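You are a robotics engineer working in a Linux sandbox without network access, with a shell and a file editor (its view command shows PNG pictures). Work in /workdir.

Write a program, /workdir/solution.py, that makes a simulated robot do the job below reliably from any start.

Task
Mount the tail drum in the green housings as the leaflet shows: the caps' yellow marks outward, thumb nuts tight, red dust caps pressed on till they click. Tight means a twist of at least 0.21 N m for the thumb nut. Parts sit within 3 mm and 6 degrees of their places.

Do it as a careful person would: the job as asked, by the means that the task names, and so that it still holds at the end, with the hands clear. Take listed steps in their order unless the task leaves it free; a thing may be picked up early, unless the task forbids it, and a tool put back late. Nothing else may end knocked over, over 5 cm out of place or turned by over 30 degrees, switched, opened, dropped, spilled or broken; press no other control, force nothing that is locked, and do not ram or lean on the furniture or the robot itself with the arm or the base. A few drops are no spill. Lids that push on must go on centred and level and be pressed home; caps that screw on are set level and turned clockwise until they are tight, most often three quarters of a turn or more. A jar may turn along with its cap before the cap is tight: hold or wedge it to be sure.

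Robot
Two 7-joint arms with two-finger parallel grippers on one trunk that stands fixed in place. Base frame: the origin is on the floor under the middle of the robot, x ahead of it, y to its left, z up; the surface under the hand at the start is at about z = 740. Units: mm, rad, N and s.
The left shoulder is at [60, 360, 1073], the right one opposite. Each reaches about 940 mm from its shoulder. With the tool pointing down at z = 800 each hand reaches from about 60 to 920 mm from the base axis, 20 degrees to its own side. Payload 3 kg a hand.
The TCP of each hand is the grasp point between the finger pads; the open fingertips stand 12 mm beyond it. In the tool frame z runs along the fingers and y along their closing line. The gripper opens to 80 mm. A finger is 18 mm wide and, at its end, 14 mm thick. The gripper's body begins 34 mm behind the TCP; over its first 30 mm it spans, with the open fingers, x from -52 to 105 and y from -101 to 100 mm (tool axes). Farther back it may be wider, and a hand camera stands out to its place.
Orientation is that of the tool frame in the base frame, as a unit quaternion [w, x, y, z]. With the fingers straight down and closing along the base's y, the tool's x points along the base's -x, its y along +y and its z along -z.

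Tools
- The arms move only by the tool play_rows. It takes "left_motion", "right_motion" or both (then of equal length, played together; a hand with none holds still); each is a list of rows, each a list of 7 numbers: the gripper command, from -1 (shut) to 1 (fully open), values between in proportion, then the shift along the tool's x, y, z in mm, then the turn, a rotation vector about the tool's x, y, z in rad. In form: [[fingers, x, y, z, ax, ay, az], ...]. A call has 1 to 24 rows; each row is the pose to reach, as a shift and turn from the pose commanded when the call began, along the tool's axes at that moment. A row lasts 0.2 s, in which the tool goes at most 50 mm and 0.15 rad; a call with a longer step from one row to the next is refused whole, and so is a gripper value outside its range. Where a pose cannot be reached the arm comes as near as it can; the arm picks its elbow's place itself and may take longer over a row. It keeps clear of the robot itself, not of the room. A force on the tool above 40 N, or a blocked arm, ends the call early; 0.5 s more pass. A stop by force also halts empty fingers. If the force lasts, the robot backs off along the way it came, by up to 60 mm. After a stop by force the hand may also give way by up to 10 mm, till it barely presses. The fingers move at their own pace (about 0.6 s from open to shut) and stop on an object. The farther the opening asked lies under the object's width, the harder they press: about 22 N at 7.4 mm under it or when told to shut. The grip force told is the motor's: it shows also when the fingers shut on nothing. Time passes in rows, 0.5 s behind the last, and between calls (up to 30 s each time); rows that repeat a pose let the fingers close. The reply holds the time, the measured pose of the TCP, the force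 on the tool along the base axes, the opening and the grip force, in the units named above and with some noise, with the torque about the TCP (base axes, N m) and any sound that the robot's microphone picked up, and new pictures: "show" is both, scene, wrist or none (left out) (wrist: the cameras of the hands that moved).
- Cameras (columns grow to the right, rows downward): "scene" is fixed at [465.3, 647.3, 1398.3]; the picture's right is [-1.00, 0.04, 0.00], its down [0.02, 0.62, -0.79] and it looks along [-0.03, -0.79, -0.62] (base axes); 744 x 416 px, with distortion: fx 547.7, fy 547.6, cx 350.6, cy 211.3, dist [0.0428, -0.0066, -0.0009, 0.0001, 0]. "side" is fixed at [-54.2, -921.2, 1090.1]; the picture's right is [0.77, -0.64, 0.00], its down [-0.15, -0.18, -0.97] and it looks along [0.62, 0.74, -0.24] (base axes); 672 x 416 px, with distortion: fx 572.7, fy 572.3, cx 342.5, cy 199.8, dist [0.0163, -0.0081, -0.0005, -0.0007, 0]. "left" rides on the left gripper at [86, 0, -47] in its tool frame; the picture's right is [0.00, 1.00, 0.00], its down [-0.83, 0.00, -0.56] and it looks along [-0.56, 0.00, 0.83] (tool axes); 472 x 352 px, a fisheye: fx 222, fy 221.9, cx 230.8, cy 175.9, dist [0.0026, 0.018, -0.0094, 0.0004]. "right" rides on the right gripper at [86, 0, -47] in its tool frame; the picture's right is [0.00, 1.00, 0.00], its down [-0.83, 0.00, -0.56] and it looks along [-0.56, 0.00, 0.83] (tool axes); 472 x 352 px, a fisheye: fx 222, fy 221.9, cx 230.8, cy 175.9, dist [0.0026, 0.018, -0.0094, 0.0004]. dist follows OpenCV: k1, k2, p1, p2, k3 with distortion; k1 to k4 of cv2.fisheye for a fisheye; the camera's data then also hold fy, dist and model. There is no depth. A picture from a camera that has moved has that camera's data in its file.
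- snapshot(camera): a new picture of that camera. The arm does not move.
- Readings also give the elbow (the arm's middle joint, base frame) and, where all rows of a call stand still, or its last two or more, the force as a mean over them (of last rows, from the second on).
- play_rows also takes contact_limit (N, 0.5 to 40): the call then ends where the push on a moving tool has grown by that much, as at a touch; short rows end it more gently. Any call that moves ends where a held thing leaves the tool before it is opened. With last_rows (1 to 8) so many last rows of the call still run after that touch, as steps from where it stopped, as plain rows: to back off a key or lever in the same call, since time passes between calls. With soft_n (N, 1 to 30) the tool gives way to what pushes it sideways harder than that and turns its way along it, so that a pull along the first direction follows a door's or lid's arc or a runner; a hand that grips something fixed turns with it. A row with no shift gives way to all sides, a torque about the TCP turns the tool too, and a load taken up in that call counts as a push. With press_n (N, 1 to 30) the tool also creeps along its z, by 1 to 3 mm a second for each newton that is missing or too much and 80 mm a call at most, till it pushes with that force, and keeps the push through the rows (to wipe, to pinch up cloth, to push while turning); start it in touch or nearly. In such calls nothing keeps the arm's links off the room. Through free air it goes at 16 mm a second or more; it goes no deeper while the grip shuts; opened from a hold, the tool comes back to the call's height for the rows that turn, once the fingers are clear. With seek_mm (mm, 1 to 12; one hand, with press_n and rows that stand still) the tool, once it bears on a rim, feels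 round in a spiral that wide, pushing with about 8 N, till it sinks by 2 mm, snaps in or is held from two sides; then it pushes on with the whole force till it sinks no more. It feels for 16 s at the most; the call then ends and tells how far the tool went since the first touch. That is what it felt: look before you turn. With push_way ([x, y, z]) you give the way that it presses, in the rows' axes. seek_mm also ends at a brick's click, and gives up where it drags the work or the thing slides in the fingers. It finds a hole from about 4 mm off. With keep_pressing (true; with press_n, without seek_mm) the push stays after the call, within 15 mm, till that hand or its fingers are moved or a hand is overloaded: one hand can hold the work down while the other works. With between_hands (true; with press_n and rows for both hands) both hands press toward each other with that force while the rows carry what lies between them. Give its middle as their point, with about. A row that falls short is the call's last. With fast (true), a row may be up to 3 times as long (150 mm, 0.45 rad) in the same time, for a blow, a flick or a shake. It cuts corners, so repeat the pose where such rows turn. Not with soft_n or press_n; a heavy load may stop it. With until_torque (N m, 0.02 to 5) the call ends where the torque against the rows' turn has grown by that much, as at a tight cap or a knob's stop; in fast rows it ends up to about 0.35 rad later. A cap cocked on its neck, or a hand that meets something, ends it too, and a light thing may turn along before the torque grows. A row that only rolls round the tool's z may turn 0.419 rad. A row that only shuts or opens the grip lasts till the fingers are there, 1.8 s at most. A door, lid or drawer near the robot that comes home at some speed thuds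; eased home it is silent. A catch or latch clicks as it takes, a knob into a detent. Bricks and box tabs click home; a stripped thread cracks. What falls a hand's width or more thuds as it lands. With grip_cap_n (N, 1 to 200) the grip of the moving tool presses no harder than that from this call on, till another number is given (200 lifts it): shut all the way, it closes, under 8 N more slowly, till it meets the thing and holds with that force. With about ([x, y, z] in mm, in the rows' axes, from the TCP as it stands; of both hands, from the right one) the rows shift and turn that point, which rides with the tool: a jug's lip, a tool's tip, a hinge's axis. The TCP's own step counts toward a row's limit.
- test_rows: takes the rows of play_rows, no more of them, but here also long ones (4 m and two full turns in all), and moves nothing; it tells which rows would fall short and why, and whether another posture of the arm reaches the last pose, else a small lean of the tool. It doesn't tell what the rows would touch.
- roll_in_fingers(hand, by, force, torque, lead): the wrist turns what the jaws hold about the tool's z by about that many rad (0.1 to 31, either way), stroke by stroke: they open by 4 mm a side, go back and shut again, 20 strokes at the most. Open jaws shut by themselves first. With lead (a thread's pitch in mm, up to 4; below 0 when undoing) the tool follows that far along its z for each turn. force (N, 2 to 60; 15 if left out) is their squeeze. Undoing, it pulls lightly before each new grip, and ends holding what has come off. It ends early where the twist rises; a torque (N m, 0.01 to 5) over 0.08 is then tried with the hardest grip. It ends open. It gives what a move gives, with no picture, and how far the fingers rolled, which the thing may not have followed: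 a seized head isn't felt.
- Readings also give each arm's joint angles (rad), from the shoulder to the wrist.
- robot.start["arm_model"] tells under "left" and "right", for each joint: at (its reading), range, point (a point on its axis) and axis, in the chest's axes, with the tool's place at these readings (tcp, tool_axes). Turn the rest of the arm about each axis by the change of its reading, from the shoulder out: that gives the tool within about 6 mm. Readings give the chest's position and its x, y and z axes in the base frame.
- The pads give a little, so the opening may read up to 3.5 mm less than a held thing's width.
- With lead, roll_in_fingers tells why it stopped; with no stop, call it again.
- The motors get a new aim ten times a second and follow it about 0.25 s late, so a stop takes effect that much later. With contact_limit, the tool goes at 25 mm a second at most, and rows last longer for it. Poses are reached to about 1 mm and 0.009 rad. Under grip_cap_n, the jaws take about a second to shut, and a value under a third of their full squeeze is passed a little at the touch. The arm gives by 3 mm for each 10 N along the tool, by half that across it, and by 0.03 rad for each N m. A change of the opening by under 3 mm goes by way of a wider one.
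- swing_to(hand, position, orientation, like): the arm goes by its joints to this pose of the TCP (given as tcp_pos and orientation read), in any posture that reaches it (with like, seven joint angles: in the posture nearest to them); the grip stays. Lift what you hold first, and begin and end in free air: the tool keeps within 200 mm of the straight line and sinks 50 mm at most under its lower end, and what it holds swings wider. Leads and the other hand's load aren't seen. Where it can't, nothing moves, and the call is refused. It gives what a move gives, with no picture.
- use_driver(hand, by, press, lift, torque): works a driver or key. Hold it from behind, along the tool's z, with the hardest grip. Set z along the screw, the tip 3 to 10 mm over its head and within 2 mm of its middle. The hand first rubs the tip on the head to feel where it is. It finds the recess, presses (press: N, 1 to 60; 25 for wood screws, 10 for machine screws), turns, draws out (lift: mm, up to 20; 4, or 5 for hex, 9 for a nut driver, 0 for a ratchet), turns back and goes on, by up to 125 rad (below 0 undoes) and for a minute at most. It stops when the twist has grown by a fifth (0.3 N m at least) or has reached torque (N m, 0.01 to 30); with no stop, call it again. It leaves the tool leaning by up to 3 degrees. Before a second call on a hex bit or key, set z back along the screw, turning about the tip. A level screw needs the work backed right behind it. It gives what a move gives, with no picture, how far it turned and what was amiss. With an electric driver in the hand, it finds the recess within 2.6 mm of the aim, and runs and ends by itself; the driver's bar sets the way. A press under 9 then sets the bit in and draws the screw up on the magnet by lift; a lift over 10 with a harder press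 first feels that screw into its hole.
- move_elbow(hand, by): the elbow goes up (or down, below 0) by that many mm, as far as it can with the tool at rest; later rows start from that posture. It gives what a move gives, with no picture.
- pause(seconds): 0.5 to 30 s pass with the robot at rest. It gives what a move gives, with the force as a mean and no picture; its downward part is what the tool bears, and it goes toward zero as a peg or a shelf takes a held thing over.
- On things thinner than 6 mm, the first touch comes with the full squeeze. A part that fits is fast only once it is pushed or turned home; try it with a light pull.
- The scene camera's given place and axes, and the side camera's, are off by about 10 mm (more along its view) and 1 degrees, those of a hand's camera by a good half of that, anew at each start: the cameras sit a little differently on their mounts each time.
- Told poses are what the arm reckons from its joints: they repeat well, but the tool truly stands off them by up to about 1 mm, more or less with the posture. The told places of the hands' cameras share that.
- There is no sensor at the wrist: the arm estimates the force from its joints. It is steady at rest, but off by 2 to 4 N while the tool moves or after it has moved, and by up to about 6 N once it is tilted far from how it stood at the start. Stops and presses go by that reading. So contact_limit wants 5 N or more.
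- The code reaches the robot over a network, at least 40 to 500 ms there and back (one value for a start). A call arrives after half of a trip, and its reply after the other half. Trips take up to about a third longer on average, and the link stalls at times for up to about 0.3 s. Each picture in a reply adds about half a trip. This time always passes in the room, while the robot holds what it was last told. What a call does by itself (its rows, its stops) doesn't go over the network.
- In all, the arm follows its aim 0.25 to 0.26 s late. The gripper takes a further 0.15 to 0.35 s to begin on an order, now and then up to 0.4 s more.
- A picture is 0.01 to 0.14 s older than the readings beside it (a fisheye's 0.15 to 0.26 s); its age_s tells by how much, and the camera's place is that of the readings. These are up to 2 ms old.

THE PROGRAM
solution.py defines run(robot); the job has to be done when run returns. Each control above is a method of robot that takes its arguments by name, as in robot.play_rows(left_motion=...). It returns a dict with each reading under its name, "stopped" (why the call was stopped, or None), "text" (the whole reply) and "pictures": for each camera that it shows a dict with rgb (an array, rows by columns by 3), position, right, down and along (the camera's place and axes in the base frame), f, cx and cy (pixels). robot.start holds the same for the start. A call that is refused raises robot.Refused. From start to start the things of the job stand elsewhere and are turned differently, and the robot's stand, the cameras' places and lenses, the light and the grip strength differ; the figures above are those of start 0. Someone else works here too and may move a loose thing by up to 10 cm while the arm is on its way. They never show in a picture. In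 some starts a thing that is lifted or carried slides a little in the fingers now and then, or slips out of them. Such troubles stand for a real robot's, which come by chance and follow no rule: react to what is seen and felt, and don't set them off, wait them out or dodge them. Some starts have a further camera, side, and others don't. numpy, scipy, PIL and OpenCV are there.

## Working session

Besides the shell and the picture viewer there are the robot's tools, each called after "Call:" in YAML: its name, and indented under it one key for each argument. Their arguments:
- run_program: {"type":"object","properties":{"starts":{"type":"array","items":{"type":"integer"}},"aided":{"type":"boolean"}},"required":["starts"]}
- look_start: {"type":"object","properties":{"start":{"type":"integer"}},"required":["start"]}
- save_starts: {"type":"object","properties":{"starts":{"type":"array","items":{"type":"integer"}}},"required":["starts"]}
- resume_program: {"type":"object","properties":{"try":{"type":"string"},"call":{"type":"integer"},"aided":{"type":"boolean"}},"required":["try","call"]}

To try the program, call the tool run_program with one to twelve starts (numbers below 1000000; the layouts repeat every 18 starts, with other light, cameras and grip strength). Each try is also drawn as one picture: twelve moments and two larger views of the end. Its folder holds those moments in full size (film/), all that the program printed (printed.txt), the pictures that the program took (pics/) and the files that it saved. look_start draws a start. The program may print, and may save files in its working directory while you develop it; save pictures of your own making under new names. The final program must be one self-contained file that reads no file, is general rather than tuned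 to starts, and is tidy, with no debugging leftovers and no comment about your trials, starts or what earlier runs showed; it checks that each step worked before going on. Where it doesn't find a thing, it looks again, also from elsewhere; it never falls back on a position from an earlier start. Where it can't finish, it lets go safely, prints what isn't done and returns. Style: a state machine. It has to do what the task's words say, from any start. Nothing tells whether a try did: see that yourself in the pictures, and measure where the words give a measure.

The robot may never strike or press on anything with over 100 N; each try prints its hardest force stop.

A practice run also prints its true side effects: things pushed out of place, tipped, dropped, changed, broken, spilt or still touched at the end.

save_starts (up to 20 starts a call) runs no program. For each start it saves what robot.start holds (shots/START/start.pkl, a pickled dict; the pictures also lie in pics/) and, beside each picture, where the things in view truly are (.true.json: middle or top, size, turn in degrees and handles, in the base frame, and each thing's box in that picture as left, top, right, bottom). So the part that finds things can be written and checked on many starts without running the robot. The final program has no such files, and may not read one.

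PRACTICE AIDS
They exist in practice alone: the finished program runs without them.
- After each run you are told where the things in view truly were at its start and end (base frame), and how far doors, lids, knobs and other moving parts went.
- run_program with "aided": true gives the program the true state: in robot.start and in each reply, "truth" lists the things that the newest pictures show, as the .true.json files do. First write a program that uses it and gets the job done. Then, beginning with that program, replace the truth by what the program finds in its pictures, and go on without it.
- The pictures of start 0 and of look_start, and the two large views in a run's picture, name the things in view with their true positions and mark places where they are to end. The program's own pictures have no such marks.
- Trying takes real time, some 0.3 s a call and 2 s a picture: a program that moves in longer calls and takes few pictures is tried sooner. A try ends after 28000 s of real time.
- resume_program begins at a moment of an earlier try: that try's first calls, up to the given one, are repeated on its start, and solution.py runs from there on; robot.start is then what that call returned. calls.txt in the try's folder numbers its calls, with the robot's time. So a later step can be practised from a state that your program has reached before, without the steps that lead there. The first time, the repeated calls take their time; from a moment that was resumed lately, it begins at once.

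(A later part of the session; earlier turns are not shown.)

```bash
cd /workdir; cat src/f_arm.py src/g_bench.py
```

```text
# ---------------------------------------------------------------- the arms

DOWN = np.diag([-1.0, 1.0, -1.0])
CRUISE = BENCH + 170        # height of the tool between places
HOVER = 70.0                # how far back from a grasp the hand looks at it
TOUCH = 7.0                 # the push that counts as a touch, in N
FULL_STRETCH, CRAMPED = 716.0, 178.0    # the limits of the way from the shoulder to the wrist


class Trouble(Exception):
    """A step did not work out."""


def down(yaw, pitch=0.0, roll=0.0):
    """A tool pointing down; with no yaw its camera is on the robot's side."""
    return turn(yaw * EZ) @ turn(pitch * EY) @ turn(roll * EX) @ DOWN


def between(start, goal, step=45.0, angle=0.14):
    """Poses on the straight way to the goal, one for each row."""
    shift, spin = goal.p - start.p, rotvec_of(goal.R @ start.R.T)
    count = int(max(norm(shift) / step, norm(spin) / angle)) + 1
    return [start.nudged(np.concatenate([shift, spin]) * k / count) for k in range(1, count + 1)]


class Link:
    """The line to the robot, and its latest reply."""

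    def __init__(self, robot):
        self.robot, self.reply, self.sounds = robot, robot.start, ""
        self.arms = [Arm(self, side) for side in HANDS]

    @property
    def snapped(self):
        return "snap" in self.sounds or "click" in self.sounds

    def ask(self, control, **arguments):
        try:
            return getattr(self.robot, control)(**arguments)
        except self.robot.Refused as refusal:
            raise Trouble(f"the robot refused a call: {refusal}") from None

    def call(self, control, **arguments):
        self.reply = self.ask(control, **arguments)
        self.sounds += " ".join(line for line in self.reply["text"].splitlines() if line.startswith("heard"))
        return self.reply

    def play(self, paths, look=False, **options):
        """Takes each arm through its poses, together; gives the arms' views at the end if asked."""
        count = max(map(len, paths.values())) + 2 * look
        paths = {arm: path + path[-1:] * (count - len(path)) for arm, path in paths.items()}
        origins = {arm: arm.pose for arm in paths}
        for first in range(0, count, 24):
            motions = {f"{arm.side}_motion": arm.rows(origins[arm], path[first:first + 24])
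                       for arm, path in paths.items()}
            show = {"show": "wrist"} if look and first + 24 >= count else {}
            self.call("play_rows", **motions, **show, **options)
            for arm in self.arms:
                arm.mind_load()
            if self.reply["stopped"] and not options:
                raise Trouble(f"a move was {self.reply['stopped']}")
            if self.reply["stopped"]:
                break
            origins = {arm: path[first:first + 24][-1] for arm, path in paths.items()}
        return [arm.look() for arm in paths] if look else None


class Arm:
    """One arm with its gripper and camera."""

    def __init__(self, link, side):
        self.link, self.side = link, side
        self.sign = 1 if side == "left" else -1
        chest = Pose(link.reply["chest position"], np.array(link.reply["chest axes"]).T)
        self.shoulder = chest([60, 360 * self.sign, 0])
        self.home = Pose([380, 450 * self.sign, BENCH + 270], down(-20 * DEG * self.sign))
        self.grip, self.held, self.held_width, self.ready_to_mount = 1.0, None, 0.0, False
        self.mounts, self.camera_error = [], Pose()
        self.sighting = None, None

    def reading(self, name):
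        return self.link.reply[f"{self.side}_{name}"]

    @property
    def told(self):
        return Pose(self.reading("tcp_pos"), Rotation.from_quat(np.roll(self.reading("orientation"), -1)).as_matrix())

    @property
    def pose(self):
        """The tool's pose; a picture's camera pose tells it more steadily than the joints do."""
        reply, view = self.sighting
        return view.tool if reply is self.link.reply else self.told

    @property
    def width(self):
        return self.reading("gripper_width")

    @property
    def mount(self):
        """The camera's told pose in the tool's axes."""
        turns = Rotation.from_matrix([mount.R for mount in self.mounts])
        return Pose(np.mean([mount.p for mount in self.mounts], 0), turns.mean().as_matrix())

    def look(self):
        """The view from where the hand is now."""
        reply = self.link.reply
        if self.sighting[0] is not reply:
            pictures = reply.get("pictures") or {}
            if self.side not in pictures:
                pictures = self.link.ask("snapshot", camera=self.side)["pictures"]
            view = View(pictures[self.side])
            if len(self.mounts) < 24:
                self.mounts.append(self.told.inv @ view.told)
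            view.pose, view.tool = view.told @ self.camera_error, view.told @ self.mount.inv
            view.screens = [(hand_shape(self.width), view.tool)]
            if self.held:
                view.screens.append((self.held.shape, view.tool @ self.held.pose))
            self.sighting = reply, view
        return self.sighting[1]

    def rows(self, origin, poses):
        steps = [origin.inv @ pose for pose in poses]
        return [[float(x) for x in (self.grip, *step.p, *rotvec_of(step.R))] for step in steps]

    def spare_yaw(self, tool):
        """The tool's yaw, counted from the middle of the range that the wrist has at this place."""
        return wrap(heading(-tool.R[:, 0]) - heading(tool.p - self.shoulder) + self.sign * 45 * DEG)

    def wrist(self, tool):
        """Where the wrist must be for this tool pose, as seen from the shoulder."""
        flange = tool([0, 0, -207]) - self.shoulder
        return flange - 88 * unit(flange - flange @ tool.axis * tool.axis)

    def stretch(self, tool):
        return norm(self.wrist(tool))

    def elbow_room(self, tool):
        return norm(self.wrist(tool)[:2])

    def reaches(self, tool):
        return self.stretch(tool) < FULL_STRETCH and self.elbow_room(tool) > CRAMPED and abs(self.spare_yaw(tool)) < 155 * DEG

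    def nearest(self, tool):
        """This tool pose, drawn toward the shoulder or away from it until it is within easy reach."""
        outward = 5 * unit((tool.p - self.shoulder) * [1, 1, 0])
        while self.stretch(tool) > FULL_STRETCH - 20:
            tool = tool.shifted(-outward)
        while self.elbow_room(tool) < CRAMPED + 50:
            tool = tool.shifted(outward)
        return tool

    def way(self, start, goal, step=45.0):
        """Poses on a straight line to the goal, turning the way round that the wrist allows."""
        yaws = [heading(-tool.R[:, 0]) for tool in (start, goal)]
        swing = (self.spare_yaw(goal) - self.spare_yaw(start)
                 + wrap(heading(goal.p - self.shoulder) - heading(start.p - self.shoulder)))
        first, last = (turn(-yaw * EZ) @ tool.R for yaw, tool in zip(yaws, (start, goal)))
        lean = rotvec_of(last @ first.T)
        count = int(max(norm(goal.p - start.p) / step, (abs(swing) + norm(lean)) / 0.14)) + 1
        return [Pose(start.p + (goal.p - start.p) * share, turn((yaws[0] + swing * share) * EZ) @ turn(lean * share) @ first)
                for share in np.arange(1, count + 1) / count]

    def route(self, goal, height=CRUISE, step=45.0):
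        """Poses that go up to a safe height, across and down to the goal."""
        start = self.pose
        rise = start.shifted(EZ * max(0, height - start.p[2]))
        above = goal.shifted(EZ * max(0, height - goal.p[2]))
        path = between(start, rise, step) if height > start.p[2] + 2 else []
        path += self.way(path[-1] if path else start, above, step)
        return path + (between(above, goal, step) if height > goal.p[2] else [])

    def play(self, path, look=False, **options):
        views = self.link.play({self: path}, look, **options)
        return views[0] if look else None

    def move(self, goal, step=45.0, look=False, **options):
        return self.play(between(self.pose, goal, step), look, **options)

    def travel(self, goal, height=CRUISE, look=False, step=45.0):
        view = self.play(self.route(goal, height, step), look)
        if not self.pose.near(goal, 10, 6):
            raise Trouble(f"the {self.side} hand did not get to where it was sent")
        return view

    def can_travel(self, goal):
        """Whether the robot finds the way to the goal clear of its joints' ends and of itself."""
        path = self.route(goal)
        rows = self.rows(self.pose, path[::-(len(path) // 24 + 1)][::-1])
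        return self.link.ask("test_rows", **{f"{self.side}_motion": rows})["every row is in reach"]

    def rise(self):
        """Lifts the tool straight up out of the work."""
        if self.pose.p[2] < CRUISE - 5:
            self.move(self.pose.shifted((CRUISE - self.pose.p[2]) * EZ), step=20)

    def feel(self, goal, force=TOUCH, look=False):
        """Moves slowly to the goal, but no farther than to a push of this force."""
        return self.move(goal, 5, look, contact_limit=force)

    def set_opening(self, opening):
        self.grip = float(np.clip(opening / 40 - 1, -1, 1))

    def fingers(self, opening, look=False):
        """Opens or shuts the fingers with the tool at rest."""
        self.set_opening(opening)
        return self.play([self.pose] * 2, look)

    def holds(self, kind):
        return bool(self.held) and self.held.kind == kind

    def take_up(self, part, to_mount):
        """Notes that the fingers hold this part; its pose is in the tool's axes."""
        self.held, self.held_width, self.ready_to_mount = part, self.width, to_mount

    def let_go(self, play=4.5):
        self.held = None
        self.fingers(self.width + 1 + 2 * play)

    def mind_load(self):
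        if self.held and self.width < self.held_width - 4:
            kind, self.held = self.held.kind, None
            raise Trouble(f"the {kind} slipped out of the fingers")

    def check_hold(self, view, screens=()):
        """The held part's pose in the tool's axes as this view shows it, allowing for a slide in the fingers.

        One picture tells little about depth, so a small part is taken to slide only toward the fingertips.
        """
        held, tool = self.held, view.tool
        view.screens = view.screens[:1]
        best = fit(held.shape, tool @ held.pose, [view], [0.4, 0.6, 0.4, 0.1, 0.5, 0.1], tool.R, screens, (3, 2, 1.5, 1.5))
        if best.support < 0.85 * held.merit:
            spread = [2.5 if max(SIZES[held.kind]) > 30 else 0.3, 0.6, 2.5, 0.1, 5, 0.1]
            guesses = [tool @ held.pose.nudged(np.array([0, 0, drop, 0, tilt * DEG, 0]))
                       for drop in (-3, 0, 3, 6, 9) for tilt in (0, -8, 8, -16, 16)]
            slid = max((fit(held.shape, guess, [view], spread, tool.R, screens) for guess in guesses),
                       key=lambda result: result.support)
            if slid.support > best.support + 0.1:
                best, held.pose = slid, tool.inv @ slid.pose
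            held.merit = max(best.support, 0.5)
        view.screens.append((held.shape, best.pose))
        return tool.inv @ best.pose


# ---------------------------------------------------------------- what lies on the bench, and how to take it

PLAY = 4.5                  # between an open finger and what it is to take
RINGS = ("spacer", "bearing")
# How far over a part's origin the TCP may be, the best first: across a lying part, by its faces, round an upright one.
ACROSS = {"drum": (2, 6), "shaft": (2, 6), "spacer": (1, 7), "bearing": (0, 5.5)}
BY_FACES = {"spacer": (4, 13), "bearing": (8, 19), "disc": (26,)}
UPRIGHT = {"spacer": (10,), "bearing": (0,), "disc": (0,), "cap": (28, 32), "nut": (8.5, 12), "dust cap": (6, 11)}
# The cardboard trays look like the bench. Each runs from under its part toward the robot's left.
TRAYS = {
    "shaft": Shape().box([-26, -95, 0], [26, 210, 3]).box([-24, -66, 0], [24, -50, 30])
    .box([-24, 50, 0], [24, 66, 30]).box([-26, 125, 0], [26, 195, 30]),
    "disc": Shape().box([-28, -12, 0], [28, 122, 3]).box([-20, -9, 0], [20, 9, 32])
    .box([-20, 36, 0], [20, 58, 30]).box([-15, 90, 0], [15, 112, 24]),
}


@lru_cache
def hand_points(opening):
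    """Points on the fingers and on the underside of the hand."""
    cloud = np.vstack([hand_shape(opening).cloud, CAMERA_BODY.cloud])
    return cloud[cloud[:, 2] > -34.5][::2]


@dataclass
class Grasp:
    """A way to take a part: the tool's pose, the part's width between the pads, and how awkward it is."""
    arm: Arm
    part: Part
    tool: Pose
    width: float
    cost: float
    to_mount: bool

    @property
    def opening(self):
        return min(80.0, self.width + 2 * PLAY)


def holds(part, to_mount):
    """Tool poses for a part, with its width and a small cost; only some hold it as it has to be mounted."""
    kind, (radius, half) = part.kind, SIZES[part.kind]
    pitches = [(0, 0)] + [(pitch * DEG, 0) for pitch in (-22, -12, 12, 22)]
    leans, opposite, ways = pitches[:1] if to_mount else pitches, np.array([0, np.pi]), []
    if kind == "cap":
        ways.append((heading(part.pose.R[:, 0]) + opposite, 2 * half, UPRIGHT[kind], leans))
    elif part.upright:
        ways.append((np.arange(0, 360, 15) * DEG, 2 * radius, UPRIGHT[kind], leans))
    else:
        yaws = heading(part.pose.axis) + opposite
        if kind in ACROSS:
            ways.append((yaws, 2 * radius, ACROSS[kind], leans + [(0, roll * DEG) for roll in (-20, -10, 10, 20)]))
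        if kind == "disc" or (kind in BY_FACES and not to_mount):
            ways.append((yaws + np.pi / 2, 2 * half, BY_FACES[kind], pitches))
    for yaws, width, heights, leans in ways:
        for yaw, height, (pitch, roll) in itertools.product(yaws, heights, leans):
            R = down(yaw, pitch, roll)
            tool = Pose(part.pose.p - height * (R if kind == "disc" else down(yaw, 0, roll))[:, 2], R)
            dip = BENCH + 2.5 - tool(hand_points(width + 2 * PLAY))[:, 2].min()
            if dip <= 0 or not roll:
                cost = 0.15 * (height - heights[0]) + 2 * abs(pitch) + 2 * abs(roll) + max(dip - 8, 0)
                yield tool.shifted(max(dip, 0) * EZ), width, cost


class Bench:
    """The base, the parts that are mounted on it, and the loose things round it."""

    def __init__(self, base):
        self.base = base
        self.mounted = set()        # the seats that are filled
        self.loose, self.trays, self.views, self.leaflet = [], [], [], None
        self.failed = []            # arms and tool poses with which a part could not be taken

    def level_base(self):
        self.base = Pose([*self.base.p[:2], BENCH + AXIS_HEIGHT], turn(heading(self.base.R[:, 0]) * EZ))

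    def lying(self, kind):
        return [part for part in self.loose if part.kind == kind]

    def on_seats(self, but=None):
        return [(SHAPES[seat.kind], self.base @ seat.pose) for seat in self.mounted if seat != but]

    def on_base(self, spot):
        return bool((np.abs(self.base.inv(spot)[:2]) < [70, 115]).all())

    def take_stock(self, views, wanted):
        """Finds loose parts anew; wanted tells the kinds, and how many of each there should be."""
        self.views = (list(views) + self.views)[:8]
        others = [part for part in self.loose if part.kind not in wanted]
        middle = self.base.p[:2] - [70, 0]
        found = distinct(others + [part for kind in wanted if wanted[kind] > 0
                                   for part in find_parts(kind, views, middle, (300, 480), self.on_base)])
        self.loose = others + [part for kind in wanted for part in
                               [part for part in found if part.kind == kind and part.merit > 0.12][:wanted[kind]]]
        for part in self.loose:
            self.note_tray(part)

    def remember(self, views):
        """Keeps the latest close views beside those of the survey."""
        self.views = self.views[:8] + (self.views[8:] + views)[-6:]

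    def find_again(self, part, views):
        """The part as found within a hand's breadth of where it was, or None."""
        self.remember(views)
        others = [other for other in self.loose if other is not part]
        found = [seen for seen in find_parts(part.kind, views, part.pose.p[:2], (150, 150), self.on_base)
                 if seen.merit > 0.2 and all(norm(seen.pose.p - other.pose.p) > 10 for other in others)]
        return found[0] if found else None

    def note_tray(self, part):
        if part.kind in TRAYS and part.pose.p[2] > BENCH + 20:
            leftward = heading(part.pose.axis * np.sign(part.pose.axis[1]))
            place = Pose([*part.pose.p[:2], BENCH], turn((leftward - np.pi / 2) * EZ))
            self.trays = [tray for tray in self.trays if norm(tray[1].p - place.p) > 30] + [(TRAYS[part.kind], place)]

    def room(self, points, but=()):
        """How far each point is from the nearest known thing, up to 60 mm."""
        gaps = np.full(len(points), 60.0)
        loose = [(part.shape, part.pose) for part in self.loose if part not in but]
        fixed = [(BASE, self.base)] + [(LEAFLET, self.leaflet)] * bool(self.leaflet)
        for shape, pose in fixed + self.on_seats() + self.trays + loose:
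            local = pose.inv(points)
            near = ((local > shape.bounds[0] - 60) & (local < shape.bounds[1] + 60)).all(1)
            gaps[near] = np.minimum(gaps[near], shape.gap(local[near]))
        return gaps

    def blindness(self, points):
        """A cost for the points at the back of the bench behind which no picture shows bare wood."""
        points = points[::5]
        seen = np.max([sample(view.bare_wood, view.project(points)) for view in self.views], 0) > 0.5
        at_back = (points[:, 0] > self.base.p[0] - 100) & (points[:, 2] > BENCH + 25)
        return 25 * np.mean(at_back & ~seen & (self.room(points) > 25))

    def misses(self, arm, tool):
        """A cost for the failed tries that had this hand about where this tool pose has it."""
        return sum(2.5 * (other.near(tool, 20, 8) + other.near(tool, 20, 35)) for who, other in self.failed if who is arm)

    @staticmethod
    def strain(arm, tool):
        """A cost for a tool pose near an end of the arm's reach or its wrist's range, or far on the other side."""
        poses = [tool, tool @ Pose(-HOVER * EZ)]
        if not all(map(arm.reaches, poses)):
            return np.inf
        return (3 * ramp(max(map(arm.stretch, poses)), 670, FULL_STRETCH) + 3 * ramp(min(map(arm.elbow_room, poses)), 220, CRAMPED)
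                + (arm.spare_yaw(tool) / 2) ** 2 + 5 * ramp(-arm.sign * poses[1].p[1], 180, 330))

    def awkwardness(self, arm, tool, opening, but=()):
        """Zero for a tool pose with room and reach to spare, above 5 where the hand would touch something."""
        strain = self.strain(arm, tool)
        if np.isinf(strain):
            return strain
        points = tool(hand_points(opening))
        return strain + max(0, 6 - self.room(points, but).min()) + self.blindness(points)

    def grasps(self, parts, arms, to_mount=True, gone=()):
        """All the ways for these arms to take one of these parts, the best first, as if some things were gone."""
        grasps = [Grasp(arm, part, *hold, to_mount) for part in parts for arm in arms for hold in holds(part, to_mount)]
        for grasp in grasps:
            grasp.cost += (self.awkwardness(grasp.arm, grasp.tool, grasp.opening, [grasp.part, *gone])
                           + self.misses(grasp.arm, grasp.tool) + 0.7 * arms.index(grasp.arm))
        return sorted((grasp for grasp in grasps if np.isfinite(grasp.cost)), key=lambda grasp: grasp.cost)

    def free_spots(self, radius, arms, toward):
        """Places of bare bench for a thing of this radius that all these arms reach, the best first."""
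        spots = floor_grid(self.base.p[:2] - [50, 0], (210, 400))[::4, ::4].reshape(-1, 3)
        spots = spots[[all(250 < arm.stretch(Pose(spot + 20 * EZ, DOWN)) < 680 and arm.sign * spot[1] > -260 for arm in arms)
                       for spot in spots]]
        ring = np.array([level(angle) * (radius + out) for angle in np.arange(12) * 30 * DEG for out in (-10, 10, 25)])
        wood = plan_view(self.views, spots[:, None] + ring, ["wood"])[0].mean(1)
        score = (np.minimum(self.room(spots + 2 * EZ) - radius, 30) + 0.4 * self.room(spots + 70 * EZ)
                 + 60 * wood + 0.03 * spots @ toward)
        return spots[np.argsort(-score)]
```

```bash
cd /workdir; cat src/h_hands.py src/i_drum.py
```

```text
# ---------------------------------------------------------------- taking things and putting them down

GOOD_SIGHT = 0.3            # the merit of a part that is surely seen
AWKWARD = 4.5


class Hands:
    """Both arms at the bench: they look round, take parts and carry them over to each other."""

    def __init__(self, robot):
        self.link = Link(robot)
        self.arms, self.bench = self.link.arms, None

    def other(self, arm):
        return self.arms[arm is self.arms[0]]

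    def look_from(self, poses):
        """Takes both arms to these poses, or as near as they reach, and gives their views."""
        return self.link.play({arm: arm.route(arm.nearest(pose), CRUISE - 40) for arm, pose in zip(self.arms, poses)}, True)

    def locate_base(self):
        views = []
        for x, y in ((480, 230), (620, 330), (380, 160)):
            views += self.look_from([Pose([x, arm.sign * y, BENCH + 280], down(0, 10 * DEG)) for arm in self.arms])
            base = find_base(views)
            if base:
                return base.pose
        raise Trouble("the base with the green housings is not in sight")

    def calibrate(self, base):
        """Finds how each camera sits on its hand, from looks at the wood on either side of the base."""
        stops = ((50, 18, 50, -45), (50, 0, -50, 45), (-20, 15, -35, -60), (-20, 0, 35, 60),
                 (-95, 18, -65, 0), (-95, 0, 65, 0), (-165, 15, 0, 65), (-165, 0, 0, -65))
        pending = list(self.arms)
        for ahead, aside in ((-110, 240), (-20, 270)):
            centres = [np.array([*(base.p[:2] + [ahead, arm.sign * aside]), BENCH + 135]) for arm in self.arms]
            views = [self.look_from([Pose(centre + [dx, arm.sign * dy, 0], down(arm.sign * yaw * DEG, pitch * DEG))
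                                     for arm, centre in zip(self.arms, centres)]) for yaw, pitch, dx, dy in stops]
            for arm, own, centre in zip(self.arms, zip(*views), centres):
                error = mount_error(own, centre) if arm in pending else None
                if error:
                    arm.camera_error = error
                    pending.remove(arm)
            if not pending:
                return
        raise Trouble("the hand cameras could not be calibrated")

    def look_round(self, arms, wanted, round_number=0):
        """Looks over the bench from above, each round from other places, and finds the base and these parts."""
        views, shift = [], (0, 45, -45)[round_number % 3]
        for ahead, sideways in ((-130, 115), (60, 115), (60, -115), (-130, -115)):
            poses = {arm: Pose([*(self.bench.base.p[:2] + [ahead + shift, 235 * arm.sign + sideways]), BENCH + 260],
                               down(0, 15 * DEG)) for arm in arms}
            if len(arms) == 1:
                self.make_way(arms[0], poses[arms[0]].p)
            views += self.link.play({arm: arm.route(arm.nearest(pose)) for arm, pose in poses.items()}, True)
        base = find_base(views)
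        if base and base.support > 0.3:
            self.bench.base = base.pose
        self.bench.leaflet = find_leaflet(views, self.bench.base) or self.bench.leaflet
        self.bench.take_stock(views, wanted)

    def make_way(self, arm, spot):
        """Takes the other arm out of the way of work at this spot."""
        other = self.other(arm)
        if other.holds("drum"):
            wanted = other.sign * (spot[1] - other.pose.p[1]) + 240
            if wanted > 10:
                other.move(other.pose.shifted(other.sign * wanted * EY), step=30)
        else:
            aside = other.home.shifted(other.sign * max(0, other.sign * (spot[1] - other.home.p[1]) + 350) * EY)
            if norm(other.pose.p - aside.p) > 20:
                other.travel(aside)

    def stand_clear(self):
        """Lifts the hands and takes them to their own sides, first the one that is at work."""
        for arm in sorted(self.arms, key=lambda arm: arm.sign * arm.pose.p[1]):
            arm.rise()
            if not arm.holds("drum") and arm.sign * arm.pose.p[1] < 200:
                arm.travel(arm.home)

    def sight(self, arm, part, view):
        """Renews the part's pose from a close view, seeking round about if it has been moved."""
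        seen = appraise(part.kind, part.pose, [view])
        if seen.merit < GOOD_SIGHT:
            spot = part.pose.p * [1, 1, 0] + (BENCH + 190) * EZ
            yaw = heading(spot - arm.shoulder)
            views = [arm.travel(arm.nearest(Pose(spot + 40 * side * level(yaw + np.pi / 2), down(yaw, 10 * DEG))), look=True)
                     for side in (-1, 1)]
            seen = self.bench.find_again(part, views + [view])
        if seen is None:
            self.bench.loose.remove(part)
            raise Trouble(f"a {part.kind} is not where it was")
        part.pose, part.merit = seen.pose, seen.merit

    def pick(self, grasp):
        """Takes the part and lifts it; False if it has to be tried in another way."""
        arm, part, expected = grasp.arm, grasp.part, grasp.part.pose
        self.make_way(arm, grasp.tool.p)
        arm.set_opening(grasp.opening)
        if not arm.can_travel(grasp.tool @ Pose(-HOVER * EZ)):
            self.bench.failed.append((arm, grasp.tool))
            return False
        first = arm.travel(grasp.tool @ Pose(-HOVER * EZ), look=True)
        self.bench.remember([first])
        self.sight(arm, part, first)
        change = part.pose @ expected.inv
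        if arm.look() is not first or not part.pose.near(expected, 8, 12):
            return False
        tool = change @ grasp.tool
        arm.move(tool @ Pose(-(HOVER - 5) * EZ))
        second = arm.feel(tool, look=True)
        spread = [1.5, 1.5, 0.6, 0.5, 0.5, 0.01 if part.round else 2]
        lying = fit(part.shape, part.pose, [first, second], spread).pose
        in_place = fit(part.shape, lying, [second], spread, reaches=(2, 1.5)).support > 0.25
        if in_place and norm(arm.pose.p - tool.p) < 3.5:
            arm.fingers(0)
            if abs(arm.width - grasp.width + 1) < 3:
                self.bench.loose.remove(part)
                arm.take_up(Part(part.kind, between_pads(second.tool.inv @ lying)), grasp.to_mount)
                arm.move(arm.pose.shifted(30 * EZ), step=10)
                return True
            arm.fingers(grasp.opening)
        self.bench.failed.append((arm, tool))
        arm.move(tool @ Pose(-HOVER * EZ), step=20)
        return False

    def best_grasp(self, kind, parts, takers, gone=()):
        """A grasp to mount one of these parts, or else one to move it if it lies badly for the takers."""
        grasps = self.bench.grasps(parts, takers, gone=gone)[:1]
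        if not grasps or grasps[0].cost > AWKWARD:
            free = [arm for arm in self.arms if not arm.held]
            grasps += self.bench.grasps(parts, free, to_mount=False)[:1]
        if not grasps:
            raise Trouble(f"no {kind} is seen within reach")
        return min(grasps, key=lambda grasp: grasp.cost - 2 * grasp.to_mount)

    def bring_near(self, part, taker, gone):
        """Moves a part to a free place if the taker cannot take it well where it lies once some things are gone."""
        for _ in range(6):
            grasp = self.best_grasp(part.kind, [part], [taker], gone)
            if grasp.to_mount:
                return
            if self.pick(grasp):
                self.put_down(grasp.arm, taker)
                return
        raise Trouble(f"a {part.kind} could not be moved")

    def fetch(self, kind, takers, suits=lambda part: True):
        """Has one of these arms take a part of this kind as it has to be mounted, and gives that arm."""
        for _ in range(10):
            for arm in self.arms:
                if arm.holds(kind) and arm in takers and arm.ready_to_mount:
                    return arm
                if arm.held and not (arm.holds("drum") and arm.ready_to_mount):
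                    self.put_down(arm, takers[0])
            self.pick(self.best_grasp(kind, list(filter(suits, self.bench.lying(kind))), takers))
        raise Trouble(f"no {kind} could be taken")

    def put_down(self, arm, taker):
        """Sets what the arm holds on bare bench where the taker reaches it well."""
        kind, pose = arm.held.kind, arm.pose
        upright = abs((pose @ arm.held.pose).axis[2]) > 0.7
        spots = self.bench.free_spots(SHAFT_END if kind == "drum" else max(SIZES[kind]), [arm, taker], taker.sign * EY)
        for _ in range(4):
            tool = min((self.resting_tool(arm, spots[0], upright, yaw) for yaw in np.arange(0, 360, 30) * DEG),
                       key=lambda tool: self.bench.awkwardness(arm, tool, min(80.0, round(arm.width + 12))))
            self.make_way(arm, tool.p)
            view = arm.travel(tool.shifted(HOVER * EZ), look=True)
            held = arm.check_hold(view)
            if plan_view([view], spots[0] + SIZES[kind][0] * np.pad(FAN, ((0, 0), (0, 1))), ["wood"]).mean() > 0.5:
                lowest = (tool @ held)(arm.held.shape.cloud)[:, 2].min()
                tool = tool.shifted((BENCH - lowest - 0.3) * EZ)
                arm.move(tool.shifted(12 * EZ), step=20)
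                arm.feel(tool)
                self.bench.loose.append(Part(kind, arm.pose @ held))
                arm.let_go()
                arm.move(arm.pose @ Pose(-HOVER * EZ), step=15)
                return
            spots = spots[np.linalg.norm(spots - spots[0], axis=1) > 50]
        raise Trouble(f"there is no room to set the {kind} down")

    @staticmethod
    def resting_tool(arm, spot, upright, yaw):
        """The tool's pose, turned by this yaw, in which what it holds rests level on the spot."""
        axis = arm.pose.R @ arm.held.pose.axis
        flat = np.sign(axis[2]) * EZ if upright else unit(axis * [1, 1, 0])
        R = turn(yaw * EZ) @ turn_between(axis, flat) @ arm.pose.R
        below = (Pose(R=R) @ arm.held.pose)(arm.held.shape.cloud)[:, 2].min()
        return Pose(spot - R @ arm.held.pose.p * [1, 1, 0] - below * EZ, R)


def between_pads(pose):
    """A part's pose in the tool's axes once the pads have centred and squared it."""
    square = max(pose.R.T, key=lambda axis: abs(axis[1]))
    if abs(pose.axis[1]) < 0.5 and abs(square[1]) < 0.98:
        spin = turn_between(pose.axis, unit(pose.axis * [1, 0, 1]))
    else:
        spin = turn_between(square, np.sign(square[1]) * EY)
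    return Pose(pose.p * [1, 0, 1], spin @ pose.R)


# ---------------------------------------------------------------- building the drum in the air

NEAR, FAR = -1, 1           # the ends of the shaft, as seen from the robot
SHAFT_END, DRUM_END, FINGER_SIDE = SIZES["shaft"][1], SIZES["drum"][1], 9.0
RING_ORDER = [(kind, end) for kind in RINGS for end in (NEAR, FAR)]
STICK_OUT = -8.0            # the shaft's middle while its near tip has to show beyond each ring
BEARINGS_APART = 146.0      # between their middles, so that they pass the housings' lips
CHAMFERS = {"shaft": 2.0, "bearing": 0.8}
AIM_OFFSETS = ((0, 0), (-1.2, 0), (1.2, 0), (0, 1.2), (0, -1.2), (-2.4, 0), (2.4, 0))   # level and upright, try by try


def likeness(a, b):
    """1 for two equal pictures, 0 for two that have nothing in common."""
    return 1 - np.mean((a - b) ** 2) / (a.var() + b.var() + (a.mean() - b.mean()) ** 2 + 20)


class Stack:
    """The drum, held level in one hand, while the other hand feeds parts onto its axis from the opposite side.

    The shaft slides freely in the drum, so a ring that misses it pushes it along without any force being felt.
    The holder's camera therefore watches the near end, and a ring is let go only if that end has stayed.
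    """

    def __init__(self, hands):
        self.hands, (self.holder, self.feeder) = hands, hands.arms
        self.shaft = None               # where the shaft's middle is along the axis
        self.rings = {}                 # the same for each ring, by its kind and end
        self.mismatch = np.zeros(3)     # from where the holder reckons the drum to where the feeder does
        self.end_on, self.misses = False, 0

    def station(self):
        """The holder's pose between the arms; for a ring that is held flat it turns the far end toward the feeder."""
        sign = self.holder.sign
        R = down(-sign * 100 * DEG) if self.end_on else down(0, 0, -sign * np.pi / 2)
        return Pose([max(510, self.hands.bench.base.p[0] - 110), 0, BENCH + 245], R)

    def present(self):
        """Brings the drum to the station and gives its pose."""
        holder, place = self.holder, self.station()
        if not holder.pose.near(place, 5, 3):
            holder.travel(place, place.p[2] - 10, look=True, step=30)
        return self.drum_pose(holder.look())

    def drum_pose(self, view):
        """The drum's pose in the holder's view, with its axis toward the far end."""
        def forward(held):
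            return view.tool @ Pose.along(held.p, held.axis * np.sign(-held.axis[0]))
        return forward(self.holder.check_hold(view, self.pieces(forward(self.holder.held.pose), "drum")))

    def pieces(self, drum, but=None):
        """The shapes and poses of the drum and of all that is on it."""
        offsets = [("drum", 0.0), ("shaft", self.shaft)] + [(kind, at) for (kind, _), at in self.rings.items()]
        return [(SHAPES[kind], drum @ Pose(at * EZ)) for kind, at in offsets if at is not None and kind != but]

    def strip(self, radius, places):
        """The holder's picture of a cylinder round the axis, a row for each of these places along it."""
        view = self.holder.look()
        drum = self.drum_pose(view)
        arc = np.array([radius * level(heading(drum.inv(view.pose.p)) + angle) for angle in np.linspace(-55, 55, 25) * DEG])
        return sample(view.opponent, view.project(drum(arc + places[:, None, None] * EZ)))

    def near_end_shift(self):
        """How far the chamfer of the outermost piece at the near end is off its place, or None if it is not seen."""
        kind = "bearing" if ("bearing", NEAR) in self.rings else "shaft"
        radius, half = SIZES[kind]
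        shifts = np.arange(4.5, -5, -0.25)
        strip = self.strip(radius, self.rings.get(("bearing", NEAR), self.shaft) - half + CHAMFERS[kind] + shifts)
        change = np.linalg.norm(np.roll(strip, -1, 0) - np.roll(strip, 1, 0), axis=-1).mean(1) / (strip[..., 0].mean(1) + 40)
        edges = shifts[(change == ndimage.maximum_filter1d(change, 5)) & (change > 0.05) & (np.abs(shifts) < 3.1)]
        return edges[0] if len(edges) else None

    def near_tip(self, margin=0.0):
        """The brightness round the shaft's near tip; beyond a bearing it takes in the room that the tip would enter."""
        beyond = 3.5 if ("bearing", NEAR) in self.rings else -0.5
        places = self.shaft - SHAFT_END + np.arange(3.5 + margin, -beyond - margin - 0.1, -0.25)
        return self.strip(SIZES["shaft"][0], places)[..., 0]

    def tip_stayed(self, before):
        now = self.near_tip(1.5)
        return max(likeness(before, now[k:k + len(before)]) for k in range(len(now) - len(before) + 1)) > 0.7

    def feeding_pose(self, held, drum, at):
        """The feeder's pose that has the held part on the axis, this far from the drum's middle."""
        entry = -np.sign(at) * drum.axis
        R = down(heading(drum.axis), 0, self.holder.sign * np.pi / 2)
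        lead = R @ held.axis
        lead *= np.sign(held.axis[2] if abs(held.axis[2]) > 0.7 else lead @ entry)
        R = turn_between(lead, entry) @ R
        return Pose(drum(at * EZ) - R @ held.p, R)

    def meet(self, held, end):
        """Brings first the feeder and then the drum to the station; gives the drum's pose for the feeder."""
        self.end_on = abs(held.axis[2]) > 0.7
        place = self.station()
        gate = self.feeding_pose(held, Pose.along(place.p, -place.R[:, 0]), 60 * end) @ Pose(-170 * EZ)
        if not self.feeder.pose.near(gate, 220, 20):
            self.feeder.travel(gate, gate.p[2] - 10)
        return self.present().shifted(self.mismatch)

    def come_in(self, ready, drum, end):
        """Takes the feeder from beside the drum to a pose just beyond an end, the last of the way along the axis."""
        outside = ready.shifted(8 * end * drum.axis)
        corner = outside @ Pose(-55 * EZ)
        self.feeder.play(between(self.feeder.pose, corner, 30) + between(corner, outside, 15) + [outside] * 2)
        self.feeder.move(ready, step=4, look=True)

    def withdraw(self, drum, end, length=10):
        """Takes the feeder off along the axis and then back."""
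        clear = self.feeder.pose.shifted(end * length * drum.axis)
        self.feeder.play(between(self.feeder.pose, clear, 8) + between(clear, clear @ Pose(-80 * EZ), 30))

    def aim(self, drum, end, mouth):
        """Lines the held part up with the axis as the feeder's own camera sees it; gives the axis and the hold."""
        feeder, half = self.feeder, SIZES[self.feeder.held.kind][1]
        R = self.feeding_pose(feeder.held.pose, drum, end).R
        beside = drum(mouth * EZ) - 55 * R[:, 2]
        views = [feeder.move(Pose(beside + rise * EZ, R), step=30, look=True) for rise in (38, -38)]
        holds = [feeder.check_hold(view) for view in views]
        held = Pose((holds[0].p + holds[1].p) / 2 if norm(holds[0].p - holds[1].p) < 1 else holds[1].p, holds[1].R)
        holder = [(hand_shape(self.holder.width), self.holder.pose)]
        seen = fit(SHAPES["drum"], drum, views, [2.5, 2.5, 2.5, 0.3, 0.3, 0.01], drum.R, self.pieces(drum, "drum") + holder)
        if seen.support < 0.3:
            raise Trouble("the drum is not seen in the other hand")
        self.mismatch, axis = self.mismatch + seen.pose.p - drum.p, seen.pose
        if self.shaft is not None:
            along = Pose(self.shaft * EZ)
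            axis = fit(SHAPES["shaft"], axis @ along, views, [0.7, 0.7, 0.7, 0.1, 0.1, 0.01], axis.R,
                       self.pieces(axis, "shaft") + holder, reaches=(3, 2, 1.5, 1.5)).pose @ along.inv
        axis = axis @ Pose([*AIM_OFFSETS[self.misses % len(AIM_OFFSETS)], 0])
        self.come_in(self.feeding_pose(held, axis, mouth + end * (half + 4)), axis, end)
        return axis, held

    def feed(self, held, axis, at, force=10.0):
        """Moves the held part along the axis to this place, or until it bears; gives where it got to."""
        def place():
            return axis.inv((self.feeder.pose @ held).p)[2]
        first = self.feeding_pose(held, axis, place())
        self.feeder.play([first] + between(first, self.feeding_pose(held, axis, at), 5), contact_limit=force)
        return place()

    def note_miss(self):
        self.misses += 1
        if self.misses % len(AIM_OFFSETS) == 0:
            raise Trouble(f"the {self.feeder.held.kind} does not find its way in")

    def insert_shaft(self):
        """Tries to feed the shaft into the drum as far as the fingers allow, and lets it go there."""
        axis, held = self.aim(self.meet(self.feeder.held.pose, NEAR), NEAR, -DRUM_END)
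        reached = self.feed(held, axis, -(DRUM_END + FINGER_SIDE + 5))
        if reached < -SHAFT_END:
            self.withdraw(axis, NEAR, max(reached + DRUM_END + SHAFT_END, 0) + 8)
            self.note_miss()
            return
        self.shaft, self.misses = reached, 0
        self.feeder.let_go()
        self.withdraw(axis, NEAR)

    def set_shaft(self):
        """Pushes the shaft to its place for the next ring, and looks that it is there."""
        flush = ("bearing", NEAR) in self.rings
        wanted = 0.0 if flush else STICK_OUT
        for doubt in (-20, 20, -20, 20, 0):
            if abs(self.shaft - wanted) > 2:
                self.push_shaft(wanted)
            shift = self.near_end_shift()
            if shift is None:
                self.shaft += doubt
            elif flush:
                self.rings["bearing", NEAR] += shift
                return
            else:
                self.shaft += shift
                if abs(self.shaft - wanted) <= 2:
                    return
        raise Trouble("the shaft's end is not seen where it should be")

    def push_shaft(self, wanted):
        """Pushes the shaft along with the edge of a fingertip; a bearing at its near end comes to lie flush."""
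        if self.feeder.held and self.feeder.held.upright:
            self.hands.put_down(self.feeder, self.feeder)
        end = np.sign(self.shaft - wanted)
        edge = Pose.along([end * FINGER_SIDE, self.feeder.width / 2 + 9, 11], end * EX + 0.14 * EZ)
        drum = self.meet(edge, end)
        self.come_in(self.feeding_pose(edge, drum, self.shaft + end * (SHAFT_END + 6)), drum, end)
        self.feed(edge, drum, wanted + end * SHAFT_END, 12)
        self.withdraw(drum, end)
        self.shaft = wanted
        if ("bearing", NEAR) in self.rings:
            self.rings["bearing", NEAR] = wanted - SHAFT_END + SIZES["bearing"][1]

    def thread(self, end):
        """Tries to thread the ring that the feeder holds onto this end, and lets it go if it has passed."""
        kind, tip = self.feeder.held.kind, self.shaft + end * SHAFT_END
        half = SIZES[kind][1]
        if kind == "spacer":
            at = end * (DRUM_END + half + 0.5)
        else:
            at = tip + half + 5 if end == NEAR else self.rings["bearing", NEAR] + BEARINGS_APART
        drum = self.meet(self.feeder.held.pose, end)
        before = self.near_tip()
        axis, held = self.aim(drum, end, tip)
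        reached = self.feed(held, axis, at)
        depth = end * (tip - reached) + half
        if depth < half + 2 or not self.tip_stayed(before):
            self.withdraw(axis, end, depth + 6)
            self.shaft -= end * max(depth, 3)
            self.note_miss()
            return
        self.misses = 0
        self.feeder.let_go()
        self.withdraw(axis, end)
        self.rings[kind, end] = reached
```

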